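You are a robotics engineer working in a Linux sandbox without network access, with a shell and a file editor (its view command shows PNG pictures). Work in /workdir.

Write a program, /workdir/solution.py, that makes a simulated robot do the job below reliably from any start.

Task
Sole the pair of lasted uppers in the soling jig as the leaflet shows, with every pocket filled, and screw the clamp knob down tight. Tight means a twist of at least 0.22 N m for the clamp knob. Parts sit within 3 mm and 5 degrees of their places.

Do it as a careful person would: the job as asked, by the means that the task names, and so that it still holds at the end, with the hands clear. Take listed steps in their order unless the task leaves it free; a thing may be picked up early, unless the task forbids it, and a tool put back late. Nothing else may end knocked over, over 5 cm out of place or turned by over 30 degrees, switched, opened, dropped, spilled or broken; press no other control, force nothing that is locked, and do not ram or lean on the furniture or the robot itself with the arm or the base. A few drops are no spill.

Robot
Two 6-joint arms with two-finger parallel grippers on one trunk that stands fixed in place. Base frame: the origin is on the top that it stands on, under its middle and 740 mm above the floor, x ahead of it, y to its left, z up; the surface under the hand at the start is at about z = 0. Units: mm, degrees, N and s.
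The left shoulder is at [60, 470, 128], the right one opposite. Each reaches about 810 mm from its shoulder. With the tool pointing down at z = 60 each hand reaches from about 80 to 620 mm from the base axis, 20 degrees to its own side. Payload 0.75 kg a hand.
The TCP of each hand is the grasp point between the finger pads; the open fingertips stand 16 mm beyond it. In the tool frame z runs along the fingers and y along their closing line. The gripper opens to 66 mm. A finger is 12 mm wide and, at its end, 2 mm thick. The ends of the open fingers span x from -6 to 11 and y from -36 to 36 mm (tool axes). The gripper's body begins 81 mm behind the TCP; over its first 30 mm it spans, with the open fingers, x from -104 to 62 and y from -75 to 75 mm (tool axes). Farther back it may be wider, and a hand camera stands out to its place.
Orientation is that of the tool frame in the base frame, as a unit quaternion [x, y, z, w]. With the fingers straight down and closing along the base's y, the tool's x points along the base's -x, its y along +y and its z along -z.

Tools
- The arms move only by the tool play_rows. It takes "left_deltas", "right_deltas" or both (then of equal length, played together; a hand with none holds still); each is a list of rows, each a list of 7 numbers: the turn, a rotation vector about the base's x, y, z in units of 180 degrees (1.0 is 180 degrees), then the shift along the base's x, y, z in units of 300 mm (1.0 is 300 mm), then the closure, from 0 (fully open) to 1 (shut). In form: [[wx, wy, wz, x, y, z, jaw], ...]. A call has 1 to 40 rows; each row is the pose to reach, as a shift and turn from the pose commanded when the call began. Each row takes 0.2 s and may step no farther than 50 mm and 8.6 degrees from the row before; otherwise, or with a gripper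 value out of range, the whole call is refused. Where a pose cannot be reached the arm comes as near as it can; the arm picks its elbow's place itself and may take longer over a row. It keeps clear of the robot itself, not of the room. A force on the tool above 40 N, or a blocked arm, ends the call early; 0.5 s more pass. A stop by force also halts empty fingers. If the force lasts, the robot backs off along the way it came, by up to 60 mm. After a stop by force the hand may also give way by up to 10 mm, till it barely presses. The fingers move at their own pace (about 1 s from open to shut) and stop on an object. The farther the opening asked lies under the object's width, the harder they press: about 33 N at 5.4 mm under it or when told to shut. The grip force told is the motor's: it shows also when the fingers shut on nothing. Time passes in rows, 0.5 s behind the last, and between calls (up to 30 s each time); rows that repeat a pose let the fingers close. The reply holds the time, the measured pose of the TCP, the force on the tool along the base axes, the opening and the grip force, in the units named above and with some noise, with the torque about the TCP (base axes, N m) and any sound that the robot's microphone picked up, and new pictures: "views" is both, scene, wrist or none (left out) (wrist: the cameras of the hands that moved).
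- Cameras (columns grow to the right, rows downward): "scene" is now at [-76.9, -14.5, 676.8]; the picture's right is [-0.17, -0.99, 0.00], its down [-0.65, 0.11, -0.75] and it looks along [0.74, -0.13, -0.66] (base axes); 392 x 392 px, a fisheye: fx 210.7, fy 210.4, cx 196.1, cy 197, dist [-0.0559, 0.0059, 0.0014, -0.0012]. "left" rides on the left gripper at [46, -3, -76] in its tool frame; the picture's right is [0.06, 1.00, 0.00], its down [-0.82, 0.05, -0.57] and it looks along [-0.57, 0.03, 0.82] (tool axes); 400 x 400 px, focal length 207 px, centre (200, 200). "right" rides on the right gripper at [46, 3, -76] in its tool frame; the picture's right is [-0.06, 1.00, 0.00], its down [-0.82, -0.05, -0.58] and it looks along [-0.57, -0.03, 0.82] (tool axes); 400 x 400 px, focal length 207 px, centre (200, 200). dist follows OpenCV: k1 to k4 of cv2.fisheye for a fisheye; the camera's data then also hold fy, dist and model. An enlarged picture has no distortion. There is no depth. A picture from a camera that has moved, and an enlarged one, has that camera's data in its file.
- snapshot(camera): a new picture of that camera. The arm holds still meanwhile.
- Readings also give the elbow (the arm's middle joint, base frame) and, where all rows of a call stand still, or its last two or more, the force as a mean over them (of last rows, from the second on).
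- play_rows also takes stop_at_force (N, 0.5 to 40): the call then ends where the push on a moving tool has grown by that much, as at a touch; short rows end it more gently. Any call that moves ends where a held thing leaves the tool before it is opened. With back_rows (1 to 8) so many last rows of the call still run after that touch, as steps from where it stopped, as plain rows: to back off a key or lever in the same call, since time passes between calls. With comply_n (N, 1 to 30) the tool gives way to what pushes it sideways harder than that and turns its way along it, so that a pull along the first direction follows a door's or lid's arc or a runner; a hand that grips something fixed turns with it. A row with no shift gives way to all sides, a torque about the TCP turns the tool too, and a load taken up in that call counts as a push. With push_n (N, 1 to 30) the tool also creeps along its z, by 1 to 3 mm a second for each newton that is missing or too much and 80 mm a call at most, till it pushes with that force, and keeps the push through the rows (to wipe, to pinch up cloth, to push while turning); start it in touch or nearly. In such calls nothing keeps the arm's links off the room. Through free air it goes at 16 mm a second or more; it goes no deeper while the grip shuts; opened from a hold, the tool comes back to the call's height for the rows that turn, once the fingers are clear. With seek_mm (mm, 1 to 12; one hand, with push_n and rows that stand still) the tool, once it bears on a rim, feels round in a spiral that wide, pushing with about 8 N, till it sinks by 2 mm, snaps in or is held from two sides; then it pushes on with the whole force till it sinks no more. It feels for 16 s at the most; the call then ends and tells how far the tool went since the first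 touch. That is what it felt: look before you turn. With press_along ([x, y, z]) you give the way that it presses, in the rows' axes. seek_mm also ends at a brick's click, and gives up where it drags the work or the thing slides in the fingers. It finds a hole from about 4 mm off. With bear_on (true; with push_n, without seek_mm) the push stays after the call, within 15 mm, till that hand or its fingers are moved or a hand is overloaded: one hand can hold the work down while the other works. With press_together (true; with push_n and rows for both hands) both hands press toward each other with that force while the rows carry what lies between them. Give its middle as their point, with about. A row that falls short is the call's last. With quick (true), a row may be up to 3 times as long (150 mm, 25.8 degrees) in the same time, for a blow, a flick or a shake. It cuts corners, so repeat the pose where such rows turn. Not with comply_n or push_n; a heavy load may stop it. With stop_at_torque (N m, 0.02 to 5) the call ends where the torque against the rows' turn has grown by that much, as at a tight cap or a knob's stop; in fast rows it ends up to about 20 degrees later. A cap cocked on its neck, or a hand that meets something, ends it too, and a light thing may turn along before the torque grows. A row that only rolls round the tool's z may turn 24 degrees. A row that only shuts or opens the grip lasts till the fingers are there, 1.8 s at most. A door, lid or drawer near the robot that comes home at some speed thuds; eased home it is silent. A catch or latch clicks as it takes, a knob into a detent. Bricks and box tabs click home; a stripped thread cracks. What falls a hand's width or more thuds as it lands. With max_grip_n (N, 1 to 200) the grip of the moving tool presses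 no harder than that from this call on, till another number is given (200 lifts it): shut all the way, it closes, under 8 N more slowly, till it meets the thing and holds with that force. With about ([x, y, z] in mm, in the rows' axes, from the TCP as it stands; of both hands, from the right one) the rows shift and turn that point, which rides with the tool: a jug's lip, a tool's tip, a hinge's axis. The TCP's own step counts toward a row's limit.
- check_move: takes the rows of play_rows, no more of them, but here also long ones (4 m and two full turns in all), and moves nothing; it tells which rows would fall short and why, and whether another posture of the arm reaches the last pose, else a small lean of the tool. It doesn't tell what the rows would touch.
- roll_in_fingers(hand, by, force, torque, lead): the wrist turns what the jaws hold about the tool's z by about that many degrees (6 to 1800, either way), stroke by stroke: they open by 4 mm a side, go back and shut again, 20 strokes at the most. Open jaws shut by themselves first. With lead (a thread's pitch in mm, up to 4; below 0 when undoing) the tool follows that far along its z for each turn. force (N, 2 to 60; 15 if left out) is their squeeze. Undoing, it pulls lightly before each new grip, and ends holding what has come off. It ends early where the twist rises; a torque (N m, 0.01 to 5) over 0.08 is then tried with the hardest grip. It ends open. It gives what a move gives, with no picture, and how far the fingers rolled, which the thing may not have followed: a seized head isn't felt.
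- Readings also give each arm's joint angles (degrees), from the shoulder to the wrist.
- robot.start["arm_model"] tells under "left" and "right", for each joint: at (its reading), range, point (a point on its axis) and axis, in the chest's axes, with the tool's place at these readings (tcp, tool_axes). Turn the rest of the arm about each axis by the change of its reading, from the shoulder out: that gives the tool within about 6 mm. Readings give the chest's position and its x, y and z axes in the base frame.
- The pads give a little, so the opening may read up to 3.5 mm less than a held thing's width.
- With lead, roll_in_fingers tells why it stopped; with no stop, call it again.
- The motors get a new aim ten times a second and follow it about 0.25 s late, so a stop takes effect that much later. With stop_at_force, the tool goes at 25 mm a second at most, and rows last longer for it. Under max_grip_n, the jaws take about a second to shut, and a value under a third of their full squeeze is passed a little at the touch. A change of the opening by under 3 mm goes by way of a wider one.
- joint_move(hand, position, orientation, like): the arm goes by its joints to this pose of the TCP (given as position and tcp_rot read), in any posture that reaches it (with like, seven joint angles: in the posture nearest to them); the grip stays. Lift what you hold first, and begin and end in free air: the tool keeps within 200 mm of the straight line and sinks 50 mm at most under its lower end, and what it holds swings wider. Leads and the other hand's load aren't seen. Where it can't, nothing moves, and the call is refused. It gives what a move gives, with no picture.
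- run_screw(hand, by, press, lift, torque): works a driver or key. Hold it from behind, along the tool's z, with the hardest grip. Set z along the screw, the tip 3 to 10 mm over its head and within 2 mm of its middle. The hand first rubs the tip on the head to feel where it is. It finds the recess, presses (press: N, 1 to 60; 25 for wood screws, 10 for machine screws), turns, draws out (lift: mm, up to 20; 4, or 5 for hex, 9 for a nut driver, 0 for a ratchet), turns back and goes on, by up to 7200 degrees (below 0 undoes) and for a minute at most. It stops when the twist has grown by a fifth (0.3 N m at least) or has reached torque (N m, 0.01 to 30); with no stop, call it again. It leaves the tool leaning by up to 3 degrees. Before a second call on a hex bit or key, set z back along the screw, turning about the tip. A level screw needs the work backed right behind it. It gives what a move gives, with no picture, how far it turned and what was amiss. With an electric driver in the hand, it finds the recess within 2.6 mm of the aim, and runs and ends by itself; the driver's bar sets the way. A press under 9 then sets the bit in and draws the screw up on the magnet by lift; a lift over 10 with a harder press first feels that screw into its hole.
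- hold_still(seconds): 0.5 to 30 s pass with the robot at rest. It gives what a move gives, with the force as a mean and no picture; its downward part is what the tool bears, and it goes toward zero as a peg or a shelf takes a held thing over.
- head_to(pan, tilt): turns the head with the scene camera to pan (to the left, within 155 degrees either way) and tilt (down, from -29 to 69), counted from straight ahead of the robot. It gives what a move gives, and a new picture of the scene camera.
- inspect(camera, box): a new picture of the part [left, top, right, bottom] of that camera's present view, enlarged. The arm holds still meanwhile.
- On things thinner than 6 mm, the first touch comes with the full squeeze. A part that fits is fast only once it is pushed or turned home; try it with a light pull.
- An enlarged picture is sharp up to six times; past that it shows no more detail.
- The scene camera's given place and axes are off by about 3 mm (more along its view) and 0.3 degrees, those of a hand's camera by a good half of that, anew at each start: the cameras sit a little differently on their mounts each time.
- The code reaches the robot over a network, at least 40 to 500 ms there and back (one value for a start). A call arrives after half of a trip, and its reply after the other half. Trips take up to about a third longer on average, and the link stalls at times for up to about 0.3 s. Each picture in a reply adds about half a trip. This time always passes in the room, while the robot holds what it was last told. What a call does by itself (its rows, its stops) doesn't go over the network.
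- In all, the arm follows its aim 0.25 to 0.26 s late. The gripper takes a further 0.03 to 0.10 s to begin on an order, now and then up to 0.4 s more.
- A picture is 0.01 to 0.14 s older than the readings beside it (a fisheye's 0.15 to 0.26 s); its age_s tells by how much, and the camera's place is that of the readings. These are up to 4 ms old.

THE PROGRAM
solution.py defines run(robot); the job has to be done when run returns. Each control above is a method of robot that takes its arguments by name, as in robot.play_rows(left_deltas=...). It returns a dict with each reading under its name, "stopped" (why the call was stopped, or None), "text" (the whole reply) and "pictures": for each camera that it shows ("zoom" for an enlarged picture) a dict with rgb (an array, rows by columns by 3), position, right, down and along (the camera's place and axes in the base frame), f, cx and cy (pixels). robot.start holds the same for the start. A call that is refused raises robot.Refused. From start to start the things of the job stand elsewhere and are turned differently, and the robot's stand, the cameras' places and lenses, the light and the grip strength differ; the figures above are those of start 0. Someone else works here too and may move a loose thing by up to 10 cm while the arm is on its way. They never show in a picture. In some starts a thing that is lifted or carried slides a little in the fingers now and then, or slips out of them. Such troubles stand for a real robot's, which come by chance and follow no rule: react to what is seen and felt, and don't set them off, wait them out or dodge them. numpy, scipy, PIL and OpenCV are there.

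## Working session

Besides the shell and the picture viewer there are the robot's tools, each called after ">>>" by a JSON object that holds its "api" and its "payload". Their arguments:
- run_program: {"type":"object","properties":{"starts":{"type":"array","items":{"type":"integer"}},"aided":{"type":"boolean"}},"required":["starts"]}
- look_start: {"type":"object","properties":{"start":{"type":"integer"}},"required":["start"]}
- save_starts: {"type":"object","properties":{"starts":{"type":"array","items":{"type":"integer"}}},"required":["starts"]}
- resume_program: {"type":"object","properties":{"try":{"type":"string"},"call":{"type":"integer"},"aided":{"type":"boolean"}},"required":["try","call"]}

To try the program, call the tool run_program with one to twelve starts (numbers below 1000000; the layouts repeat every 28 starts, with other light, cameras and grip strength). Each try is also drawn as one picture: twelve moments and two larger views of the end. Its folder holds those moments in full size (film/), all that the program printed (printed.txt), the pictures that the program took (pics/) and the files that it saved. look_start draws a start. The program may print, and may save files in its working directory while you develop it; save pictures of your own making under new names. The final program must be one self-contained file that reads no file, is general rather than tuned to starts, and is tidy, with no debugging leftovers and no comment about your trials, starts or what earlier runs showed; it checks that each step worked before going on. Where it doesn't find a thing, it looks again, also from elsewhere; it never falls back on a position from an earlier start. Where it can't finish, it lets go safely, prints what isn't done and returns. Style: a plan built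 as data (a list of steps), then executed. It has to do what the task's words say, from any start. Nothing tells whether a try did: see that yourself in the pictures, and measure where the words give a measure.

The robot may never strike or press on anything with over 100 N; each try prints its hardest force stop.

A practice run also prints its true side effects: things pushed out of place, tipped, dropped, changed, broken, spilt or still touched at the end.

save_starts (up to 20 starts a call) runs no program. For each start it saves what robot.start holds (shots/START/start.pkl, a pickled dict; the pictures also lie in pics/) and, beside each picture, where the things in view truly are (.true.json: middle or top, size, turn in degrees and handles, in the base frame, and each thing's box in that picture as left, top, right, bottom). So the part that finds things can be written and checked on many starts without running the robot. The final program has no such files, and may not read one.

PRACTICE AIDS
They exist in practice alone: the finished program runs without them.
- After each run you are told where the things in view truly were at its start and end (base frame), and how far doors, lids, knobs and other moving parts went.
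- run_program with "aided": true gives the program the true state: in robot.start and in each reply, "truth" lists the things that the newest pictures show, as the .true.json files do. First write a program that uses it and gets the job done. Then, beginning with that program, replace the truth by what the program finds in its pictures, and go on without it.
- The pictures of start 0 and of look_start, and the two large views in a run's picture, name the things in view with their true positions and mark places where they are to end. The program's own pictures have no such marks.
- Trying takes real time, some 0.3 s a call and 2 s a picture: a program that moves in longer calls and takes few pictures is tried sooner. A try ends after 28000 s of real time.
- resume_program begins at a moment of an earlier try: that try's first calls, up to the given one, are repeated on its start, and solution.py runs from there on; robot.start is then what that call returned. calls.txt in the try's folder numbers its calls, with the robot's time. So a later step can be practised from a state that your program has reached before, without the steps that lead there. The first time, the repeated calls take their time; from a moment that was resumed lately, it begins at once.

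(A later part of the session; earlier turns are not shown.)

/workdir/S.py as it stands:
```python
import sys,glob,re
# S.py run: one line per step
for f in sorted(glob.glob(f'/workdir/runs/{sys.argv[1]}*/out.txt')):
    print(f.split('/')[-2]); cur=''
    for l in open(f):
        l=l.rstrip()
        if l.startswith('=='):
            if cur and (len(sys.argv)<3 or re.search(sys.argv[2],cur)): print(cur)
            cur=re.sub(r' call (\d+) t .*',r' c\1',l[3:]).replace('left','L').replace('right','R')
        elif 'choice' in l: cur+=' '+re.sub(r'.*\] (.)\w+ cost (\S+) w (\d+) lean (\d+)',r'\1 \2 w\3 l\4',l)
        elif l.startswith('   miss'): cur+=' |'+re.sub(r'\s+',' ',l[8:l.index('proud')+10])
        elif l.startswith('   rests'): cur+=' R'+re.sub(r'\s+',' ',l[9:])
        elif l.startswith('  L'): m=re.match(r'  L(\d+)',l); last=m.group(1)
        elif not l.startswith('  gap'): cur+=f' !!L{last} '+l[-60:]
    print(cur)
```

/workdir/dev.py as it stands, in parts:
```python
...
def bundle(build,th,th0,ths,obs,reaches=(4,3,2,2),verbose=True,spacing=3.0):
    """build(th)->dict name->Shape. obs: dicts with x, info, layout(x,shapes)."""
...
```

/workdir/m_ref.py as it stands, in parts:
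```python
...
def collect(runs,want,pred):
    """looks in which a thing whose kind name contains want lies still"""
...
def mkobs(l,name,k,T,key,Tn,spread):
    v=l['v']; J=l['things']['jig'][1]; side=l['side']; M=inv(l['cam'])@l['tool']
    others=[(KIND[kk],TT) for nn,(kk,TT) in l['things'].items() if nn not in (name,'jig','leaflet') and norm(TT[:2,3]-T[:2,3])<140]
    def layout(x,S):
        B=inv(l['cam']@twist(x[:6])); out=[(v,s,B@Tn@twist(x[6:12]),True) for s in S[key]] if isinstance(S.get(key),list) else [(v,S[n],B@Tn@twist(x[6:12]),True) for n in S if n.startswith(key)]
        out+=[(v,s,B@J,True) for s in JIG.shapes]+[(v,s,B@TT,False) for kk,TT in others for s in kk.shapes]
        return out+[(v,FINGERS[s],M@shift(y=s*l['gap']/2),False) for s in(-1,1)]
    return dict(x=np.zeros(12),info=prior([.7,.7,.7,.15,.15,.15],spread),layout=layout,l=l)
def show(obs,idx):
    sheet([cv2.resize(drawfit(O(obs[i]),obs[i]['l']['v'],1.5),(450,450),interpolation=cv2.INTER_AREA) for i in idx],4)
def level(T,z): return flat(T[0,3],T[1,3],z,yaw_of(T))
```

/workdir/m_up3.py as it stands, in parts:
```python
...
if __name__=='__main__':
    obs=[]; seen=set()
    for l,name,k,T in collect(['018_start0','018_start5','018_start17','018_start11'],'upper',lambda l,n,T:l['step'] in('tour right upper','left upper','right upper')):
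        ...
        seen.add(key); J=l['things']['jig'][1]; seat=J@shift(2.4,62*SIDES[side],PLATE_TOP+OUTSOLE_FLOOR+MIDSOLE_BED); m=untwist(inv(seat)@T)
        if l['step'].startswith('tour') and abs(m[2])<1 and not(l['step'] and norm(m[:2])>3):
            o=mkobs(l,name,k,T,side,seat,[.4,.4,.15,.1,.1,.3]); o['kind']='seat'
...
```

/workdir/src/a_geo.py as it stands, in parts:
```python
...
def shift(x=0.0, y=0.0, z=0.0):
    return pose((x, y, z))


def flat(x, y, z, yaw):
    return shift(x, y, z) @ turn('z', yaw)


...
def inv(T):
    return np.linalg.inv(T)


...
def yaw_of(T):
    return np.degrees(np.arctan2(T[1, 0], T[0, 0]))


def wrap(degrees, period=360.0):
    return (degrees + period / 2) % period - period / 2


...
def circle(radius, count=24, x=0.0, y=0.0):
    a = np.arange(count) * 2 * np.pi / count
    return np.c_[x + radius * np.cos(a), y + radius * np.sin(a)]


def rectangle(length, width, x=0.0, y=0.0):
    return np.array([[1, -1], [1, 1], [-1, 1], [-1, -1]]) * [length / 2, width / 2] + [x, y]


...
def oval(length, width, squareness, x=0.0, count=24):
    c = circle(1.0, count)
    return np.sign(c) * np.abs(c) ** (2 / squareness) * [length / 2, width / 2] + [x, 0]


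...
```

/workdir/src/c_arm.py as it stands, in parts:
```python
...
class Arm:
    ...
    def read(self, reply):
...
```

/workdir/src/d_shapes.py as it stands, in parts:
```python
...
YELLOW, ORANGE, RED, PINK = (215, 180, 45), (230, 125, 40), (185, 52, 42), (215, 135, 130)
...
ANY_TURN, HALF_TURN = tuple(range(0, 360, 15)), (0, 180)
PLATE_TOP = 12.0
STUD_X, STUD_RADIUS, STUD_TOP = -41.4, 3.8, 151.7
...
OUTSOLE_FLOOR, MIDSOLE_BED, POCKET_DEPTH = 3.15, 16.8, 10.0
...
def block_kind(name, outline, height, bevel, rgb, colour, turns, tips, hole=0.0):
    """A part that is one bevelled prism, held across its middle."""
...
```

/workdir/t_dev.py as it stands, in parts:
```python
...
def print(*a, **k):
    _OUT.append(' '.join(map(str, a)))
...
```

View /tmp/m.png

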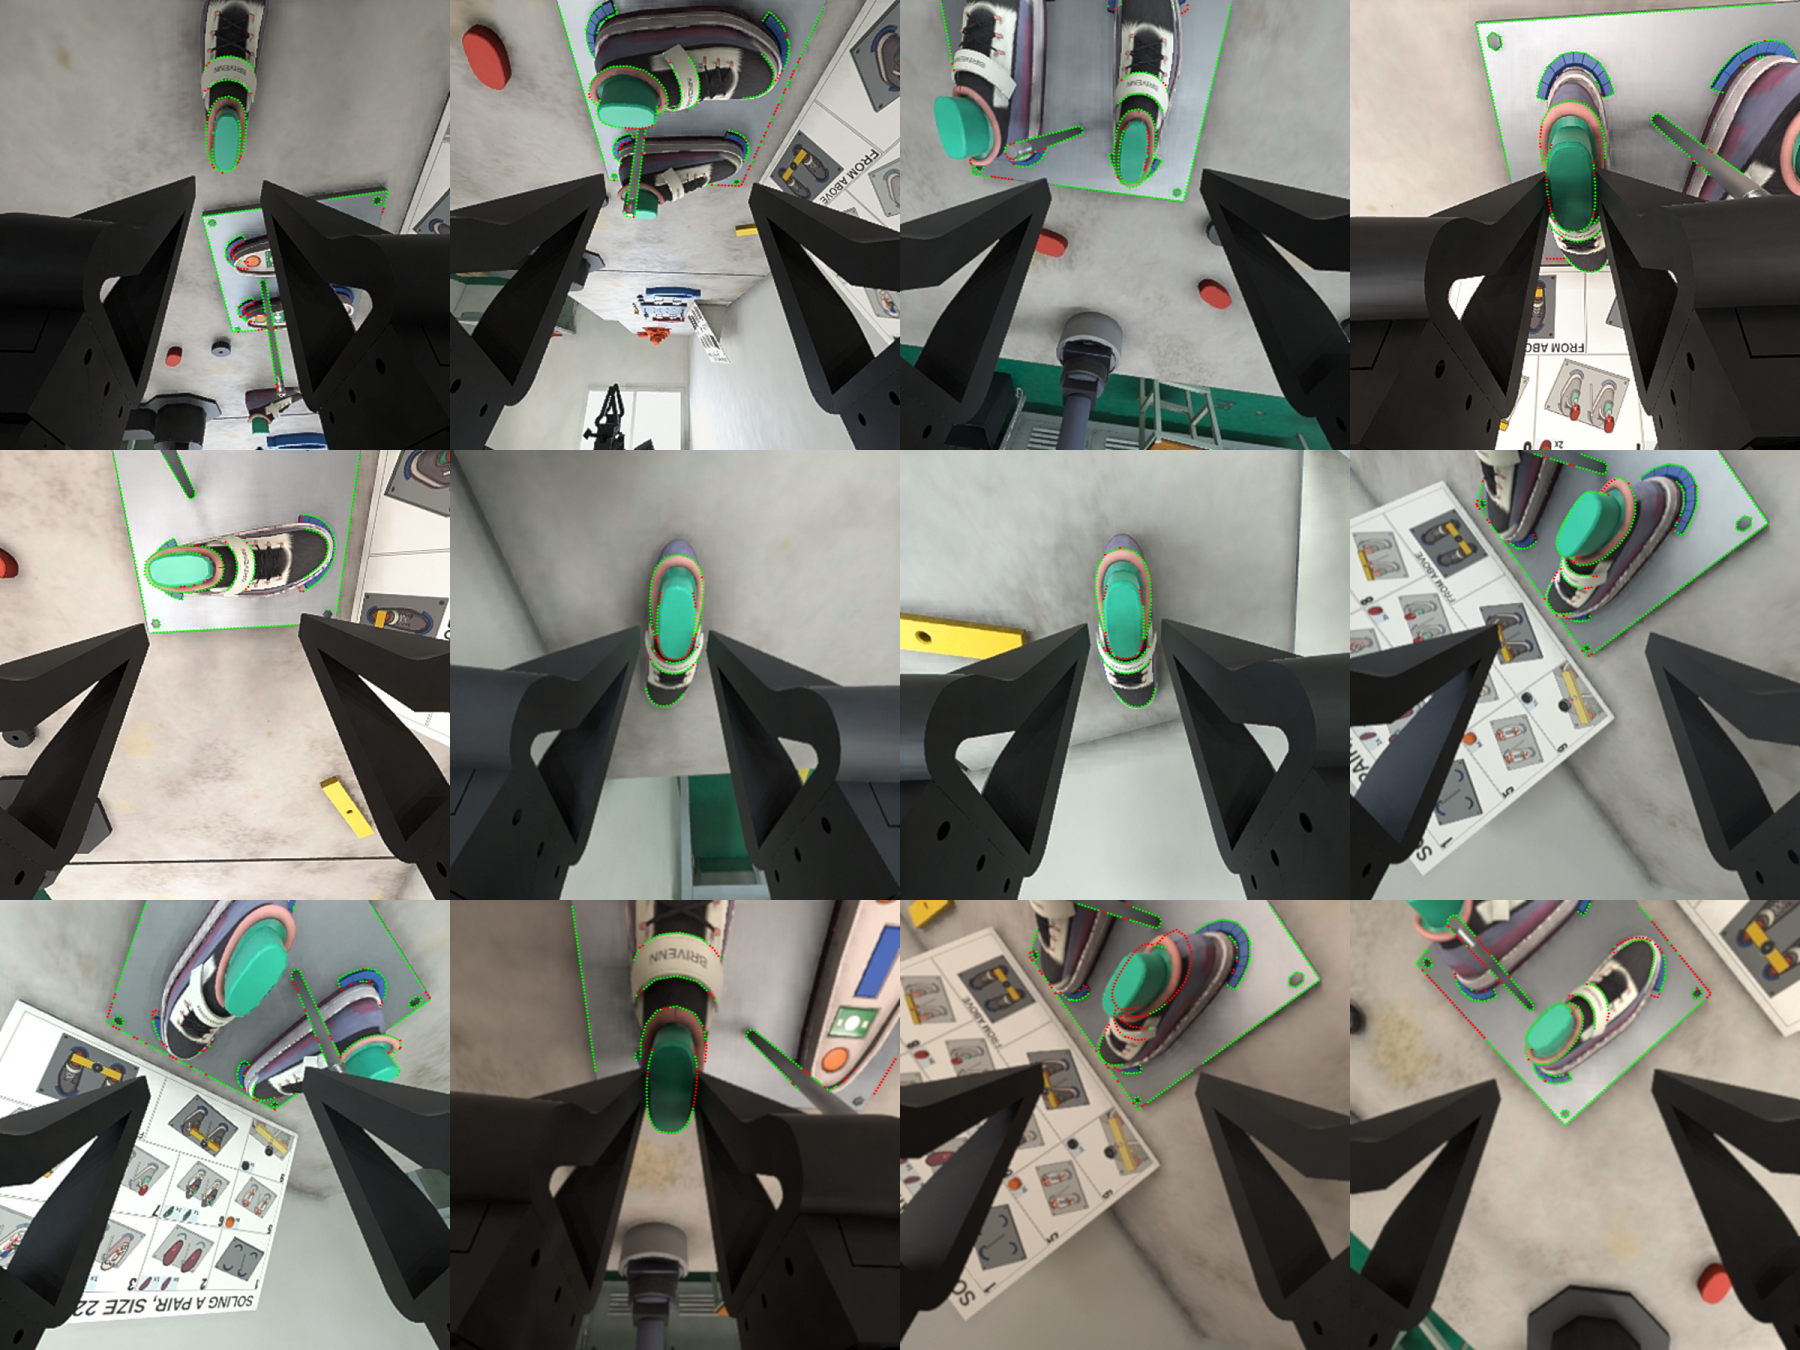

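```bash
cd /workdir && sed -i "s/and not(l\['step'\] and norm(m\[:2\])>3):/and not(side=='left' and J[1,3]==J11):/; s/^    obs=\[\]; seen=set()/    obs=[]; seen=set(); J11s={l['things']['jig'][1][1,3] for l in looks('018_start11').values()}/; s/J\[1,3\]==J11/J[1,3] in J11s/" m_up3.py && python m_up3.py
cat > m_cap.py <<'E'
exec(open('m_ref.py').read())
R=['018_start0','018_start5','018_start17']
def run(want,steps,nominal,th0,ths,make,spread):
    obs=[]; seen=set()
    for l,name,k,T in collect(R,want,lambda l,n,T:l['step'] in steps):
        key=(l['view']['rgb'][::50,::50].tobytes(),name)
        if key in seen: continue
        seen.add(key); J=l['things']['jig'][1]
        if l['step'].startswith('tour') and T[2,3]>50: o=mkobs(l,name,k,T,'p',nominal(J,T),spread); o['kind']='seat'
        elif T[2,3]<1: o=mkobs(l,name,k,T,'p',level(T,0),[2,2,.1,.1,.1,2]); o['kind']='table'
        elif l['gap']<38 and name in l['focus']: o=mkobs(l,name,k,T,'p',T,[2,1,1,1,1,1]); o['kind']='held'
        else: continue
        obs.append(o)
    print(want,{k:sum(o['kind']==k for o in obs) for k in('seat','table','held')})
    th,sd=bundle(lambda th:{'p':make(th)},th0,np.array(th0,float),np.array(ths,float),obs,(4,3,2,2),False); print(th,sd)
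    for k in('seat','table','held'):
        X=np.array([o['x'][6:] for o in obs if o['kind']==k])
        if len(X): print(k,X.mean(0),X.std(0),np.mean([o['score'] for o in obs if o['kind']==k]).round(2))
    return obs
def capT(J,T):
    s=np.sign((inv(J)@T)[1,3]); return J@shift(2.4-43.6,s*(62-1.1),PLATE_TOP+OUTSOLE_FLOOR+MIDSOLE_BED+75)
o1=run('cap',('left cap','right cap','tour right cap'),capT,[48.6,28.3,2.67,18,1],[1,1,.3,.5,.5],lambda t:block_kind('c',oval(*t[:3]),t[3],t[4],RED,None,HALF_TURN,5).shapes[0],[.7,.7,1.5,.3,.3,1])
o2=run('bar',('press bar','tour press bar'),lambda J,T:J@flat(STUD_X,0,125,90+wrap(yaw_of(inv(J)@T)-90,180)),[155.5,27.6,12,.3,4.7],[1,1,.5,.5,.5],lambda t:block_kind('c',rectangle(*t[:2]),t[2],t[3],YELLOW,None,HALF_TURN,5,t[4]).shapes[0],[.7,.7,1.5,.3,.3,1])
o3=run('knob',('clamp knob',),None,[18,18,1,4.4],[1,.5,.5,.5],lambda t:block_kind('c',circle(t[0]),t[1],t[2],None,None,ANY_TURN,5,t[3]).shapes[0],None)
obs=[o[i] for o in(o1,o2,o3) for i in np.linspace(0,len(o)-1,4).astype(int)]; show(obs,range(12))
E
python m_cap.py
```

```text
{'seat': 66, 'table': 24, 'held': 43}
reach 4 rms 0.383 score 0.799 step 2.89
reach 3 rms 0.35 score 0.78 step 0.65
reach 2 rms 0.346 score 0.782 step 0.58
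reach 2 rms 0.346 score 0.782 step 0.72
neck [38.77, 18.62, 2.71, -43.67, -1.08, 81.63, 1.48]
ring [49.91, 25.29, 2.28, -44.68, -0.99, 3.1, -2.26, -0.02]
rise [55.23, 1.79, 5.36, -0.4]
rear [[-16.65, 17.28, 44.42], [-13.37, 13.21, 49.24], [-9.03, 7.78, 54.71], [-7.16, -0.15, 56.99], [-8.43, -8.41, 55.2], [-11.8, -13.27, 51.05], [-15.44, -17.85, 46.77]]
front [[-1.05, -18.4, 41.68], [2.4, -13.71, 45.56], [4.95, -8.3, 48.91], [5.89, -0.27, 50.43], [4.73, 7.35, 48.59], [0.34, 15.77, 42.97], [-4.06, 18.11, 39.63]]
toe [[50.13, -25.13, 11.63], [61.64, -21.5, 13.8], [68.75, -15.81, 14.69], [71.1, -8.61, 14.58], [69.55, -0.68, 14.04], [63.24, 5.8, 14.54], [52.57, 13.03, 13.11]]
seat [ 0.04  0.18 -0.   -0.01  0.01 -0.01] [0.66 0.23 0.03 0.02 0.04 0.19] 0.7998661659365204
table [-0.86  0.3  -0.   -0.   -0.01 -0.01] [0.24 0.91 0.01 0.01 0.02 0.59] 0.6902485811921074
held [-0.83  0.32  0.34  0.08 -0.09 -0.09] [0.12 0.6  0.25 0.59 0.12 0.25] 0.7858850067509796
cap {'seat': 65, 'table': 13, 'held': 36}
[49.05 28.57  2.63 16.84  0.47] [0.06 0.04 0.01 0.11 0.07]
seat [ 0.21  0.27  0.01 -0.01  0.    0.01] [1.09 0.43 0.56 0.04 0.04 0.27] 0.81
table [-0.01  0.02  0.01  0.    0.    0.06] [0.39 0.24 0.   0.   0.02 0.13] 0.85
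held [ 0.31  0.01  0.08  0.02 -0.01 -0.02] [0.09 0.1  0.13 0.12 0.27 0.04] 0.82
bar {'seat': 27, 'table': 6, 'held': 28}
[158.2   29.01  10.56   1.24   4.63] [0.23 0.05 0.2  0.06 0.03]
seat [-0.16 -0.02  0.62 -0.04 -0.01  0.04] [0.74 0.38 1.09 0.07 0.2  0.16] 0.66
table [-0.    0.15  0.02 -0.   -0.01  0.03] [0.81 0.42 0.02 0.01 0.05 0.19] 0.78
held [ 1.96 -0.12 -0.7   0.15 -0.49 -0.  ] [0.79 0.11 0.25 0.16 0.36 0.03] 0.75
knob {'seat': 0, 'table': 6, 'held': 9}
[18.6  17.21  2.09  4.22] [0.07 0.34 0.18 0.04]
table [ 0.17  0.27 -0.    0.01 -0.   -0.  ] [0.15 0.24 0.01 0.01 0.   0.51] 0.72
held [ 0.54 -0.04  0.1  -0.06  0.13 -0.06] [0.1  0.2  0.23 0.2  0.28 0.07] 0.71
```

View /tmp/m.png

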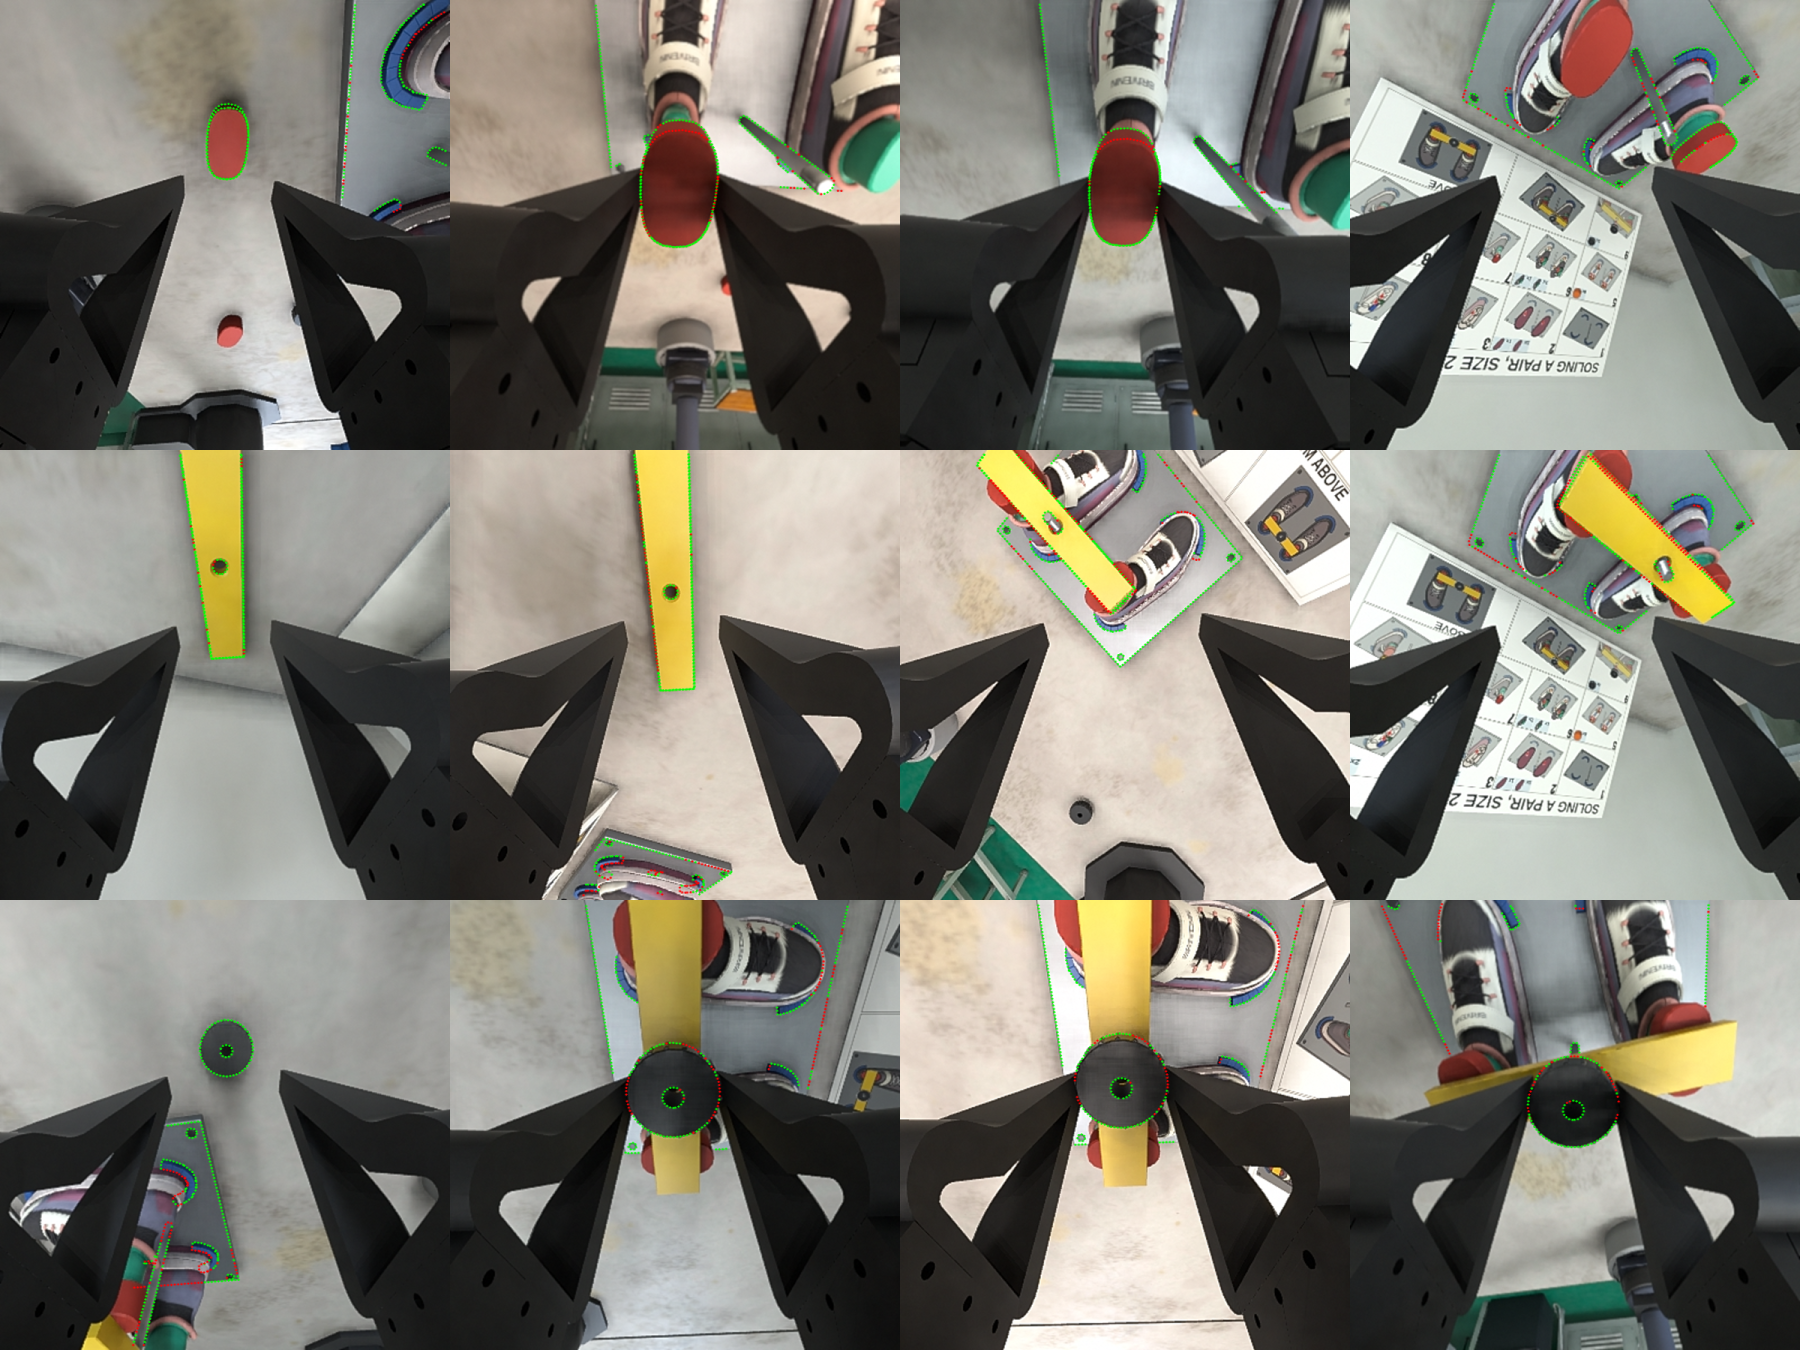

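```bash
cd /workdir && python S.py 018 'sole' | cut -c1-330; python S.py 017 'outsole' | cut -c1-330
```

```text
018_start0
L outsole c30 l 2.8 w56 l6 |[-0.1 -0.2 1. 0.3 -0.9 -0.2] proud 2.3  R[-0.1 0. 0.1 1.2 -1.5 -0. ]
R outsole c49 r 2.9 w56 l0 |[ 0.3 0.8 1.5 -0.4 -0.4 -0.1] proud 2.1  R[-0. 0.1 -0.3 -1.9 -1.7 0.1]
L midsole c66 l 2.7 w56 l6 |[ 0.8 -0.2 -0.6 -0.2 -0.2 0.2] proud -0.2 R[ 0.3 -0.3 -0.2 -0.2 -0.2 0.1]
R midsole c84 r 2.8 w56 l6 |[ 0.6 1. -0.9 0.3 -0.5 -0.3] proud -0.1 R[ 0.1 0.4 -0.7 0.4 -0.4 -0.4]
clamp knob c520 r 3.2 w36 l6 |[-0.5 0.1 0.9 -0. 0.8 -0.3] proud 1.2  R[-0. 0. -3.9 -0.2 -1.3 0.1] !!L309 END calls 537 t 1417.8 real 1796
018_start11
L outsole c30 l 13.5 w3 l0 |[ 1.9 0.2 3.8 -0.2 0. -0. ] proud 3.9  !!L28 left outsole: the jig is not where it should be
L outsole c61 l 3.7 w56 l6 |[ 1.9 0.2 2.5 -0.2 -0.9 0.1] proud 3.8  |[ 2.3 0.8 2.5 -0.4 -0.9 0. ] proud 3.8  |[ 0.5 0.1 2.2 -0.2 1. -0.3] proud 3.7  |[ 0.1 -0.9 4.2 -0.8 0. -0.5] proud 4.7  R[-0.2 -0.3 0.6 -0.5 0.4 -0.1]
R outsole c89 r 2.8 w56 l6 |[-0.2 1.7 3. 0.2 -1.5 -0.5] proud 5.2  |[ 0. 1.5 2.8 0.4 -2.1 -0.2] proud 5.8  |[ 0.6 0.8 2.6 0.7 -2.6 0.1] proud 6.4  |[ 0.6 0.8 2.7 0.7 -2.5 -0. ] proud 6.4  R[-0. 0.5 1.8 -1.9 -3.2 -0.2]
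L midsole c118 l 3.5 w56 l6 |[ 3.5 -1.4 3.6 -0.6 -0.2 -0.3] proud 4.2  |[-0.3 -0.8 3.6 -0.4 -0.2 -0.5] proud 4.0  |[ 2.5 1.5 1.7 -0.5 -0.4 0.1] proud 2.3  R[ 0.3 0.5 1.3 -1.1 -0.9 0.1]
R midsole c145 r 2.5 w56 l6 |[ 0.5 1. -1.1 0.3 -0.4 0.1] proud -0.5 R[ 0.1 0.3 -0.7 -0.4 -0.2 0.2]
L arch shank c162 l 3.2 w34 l6 !!L75 left arch shank: the left midsole is not where it should be
L upper c416 l 2.6 w18 l0 !!L252 left upper: the left midsole is not where it should be
L cap c672 l 3.6 w28 l6 !!L378 left cap: the lasted left upper is not where it should be !!L378 Not done: left cap, right cap, press bar, clamp knob !!L378 END calls 691 t 1571.3 real 2214
018_start17
L outsole c30 l 2.7 w56 l6 |[-0.1 -0.6 1.6 0.1 -1.8 -0.2] proud 4.0  |[ 0.6 -0.8 2. -0.3 -2.1 -0. ] proud 5.0  |[-0.7 -0.1 1.4 -0.2 -1.6 0.3] proud 3.6  |[ 1.1 -0.5 2.4 -0.4 -2.4 -0.2] proud 5.8  R[-0. -0.5 1.7 0.7 -3.7 0. ]
R outsole c59 r 3.0 w56 l6 |[ 3.2 1.2 2.8 0.3 -1.3 -0.1] proud 4.7  |[0.4 0.8 3.5 0.7 0.3 0.1] proud 4.0  |[0.7 0.5 0.6 0.4 0.2 0.1] proud 0.9  R[0.4 0.4 0.4 1. 0.3 0.1]
L midsole c85 l 2.7 w56 l6 !!L36 left midsole: the left midsole is not where it should be
L midsole c99 l 2.7 w56 l6 |[ 1.2 0.5 1.1 -0.1 -0.6 0.2] proud 2.0  R[ 0.1 -0.3 1.3 0.6 -0.3 -0.3]
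R midsole c118 r 2.9 w56 l0 |[ 0.3 0.9 -0.6 0.3 -0.6 -0.5] proud 0.3  R[ 0.1 0.3 -0.7 0.5 -0.5 -0.5]
L upper c374 l 2.6 w18 l0 |[-0.1 -6.3 5.9 -1.7 -0.2 -0.2] proud 6.8  !!L227 left upper: the left midsole is not where it should be
L upper c406 l 2.3 w18 l0 !!L242 left upper: the left midsole is not where it should be
clamp knob c647 l 2.7 w36 l6 |[ 0.1 -0.6 -1.4 -0.3 0.1 -0.2] proud -1.3 R[-0.3 -0. -5.5 0.3 -0.4 -0.2] !!L411 END calls 669 t 1833.5 real 2452
018_start5
L outsole c30 l 3.2 w56 l0 |[ 0.1 -0.2 0.8 0.3 -1.1 -0. ] proud 2.3  R[-0.1 0.1 -0.1 1.5 -1.5 0.1]
R outsole c49 r 2.9 w56 l6 |[-0.5 0.4 0.7 0.4 -0.1 0.4] proud 1.1  R[-0.4 0.3 0.6 0.6 -0.2 0.3]
L midsole c70 l 3.1 w56 l0 |[ 0.3 -0.6 -0.6 -0.3 -0.3 0.2] proud -0.1 R[-0. -0.3 -0.2 -0.2 -0.3 -0. ]
R midsole c87 r 3.8 w56 l0 |[ 0.3 0.6 -0.9 0.1 -0.4 -0.1] proud -0.3 R[-0. 0.2 -0.7 0.4 -0.4 -0.1]
L inner pad c231 l 4.9 w18 l12 |[-0.7 0.3 9. -0.8 0.8 0.2] proud 3.1  |[-0.9 -0.2 9.8 -1.6 1.3 0. ] proud 4.1  !!L114 left inner pad: the left midsole is not where it should be
clamp knob c576 r 3.1 w36 l6 |[ 0.8 -0.1 -1.1 0. 0.2 0.1] proud -1.1 R[-0.1 -0. -3.6 -0.2 -1.3 -0.3] !!L358 END calls 594 t 1559.2 real 2070
017_start0
L outsole c30 l 2.8 w55 l6 |[ 0.1 -0.4 2.1 -0. -0.8 0. ] proud 3.2  R[-0.2 -0.3 1.4 0.5 -0.8 0. ]
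R outsole c49 r 2.9 w55 l0 |[ 0.5 0.4 1.3 -0.2 -0.4 -0.2] proud 1.9  R[-0.1 -0.3 0.9 -1.9 -0.6 -0. ]
R heel light c362 r 3.3 w18 l12 !!L108 ight heel light: the right midsole is not where it should be !!L108 per, right upper, left cap, right cap, press bar, clamp knob !!L108 END calls 380 t 830.0 real 921
017_start11
L outsole c30 l 13.5 w3 l0 !!L12 left outsole: the left outsole is not where it should be
L outsole c42 l 13.5 w3 l0 !!L14 left outsole: the left outsole is not where it should be
L outsole c53 l 13.5 w3 l0 !!L16 left outsole: the left outsole is not where it should be
L outsole c64 l 13.5 w3 l0 !!L18 left outsole: the left outsole is not where it should be
L outsole c75 l 13.5 w3 l0 !!L20 left outsole: the left outsole is not where it should be
L outsole c86 l 13.5 w3 l0 !!L22 left outsole: the left outsole is not where it should be !!L22 per, right upper, left cap, right cap, press bar, clamp knob !!L22 END calls 90 t 246.9 real 338
017_start17
L outsole c30 l 2.7 w55 l6 |[ 0.3 -0.8 1.7 0.2 -1. -0. ] proud 3.2  R[-0.2 -0.3 1.2 0.4 -0.6 0. ]
R outsole c47 r 3.0 w55 l6 !!L19 right outsole: the right outsole is not where it should be
R outsole c61 r 3.0 w55 l6 |[ 0.7 0.6 1. 0.7 -0.4 -0.1] proud 1.7  R[ 0.1 0.5 1.2 0.5 -0.8 -0.2]
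L heel pad c381 l 4.6 w18 l12 !!L114 left heel pad: the left midsole is not where it should be !!L114 per, right upper, left cap, right cap, press bar, clamp knob !!L114 END calls 400 t 904.4 real 989
017_start5
L outsole c30 l 3.2 w55 l0 |[ 0.3 -0.2 1.9 0.6 -0.6 -0.1] proud 2.7  R[-0. 0. 1. 1.1 -0.7 0.1]
R outsole c48 r 2.9 w55 l6 |[ 0.4 -0.3 1.2 0.7 -0.5 -0.2] proud 2.1  R[-0.1 -0.8 1.4 0.5 -0.5 0. ]
L heel light c325 l 3.4 w18 l12 !!L99 left heel light: the left midsole is not where it should be !!L99 per, right upper, left cap, right cap, press bar, clamp knob !!L99 END calls 345 t 725.4 real 836
```

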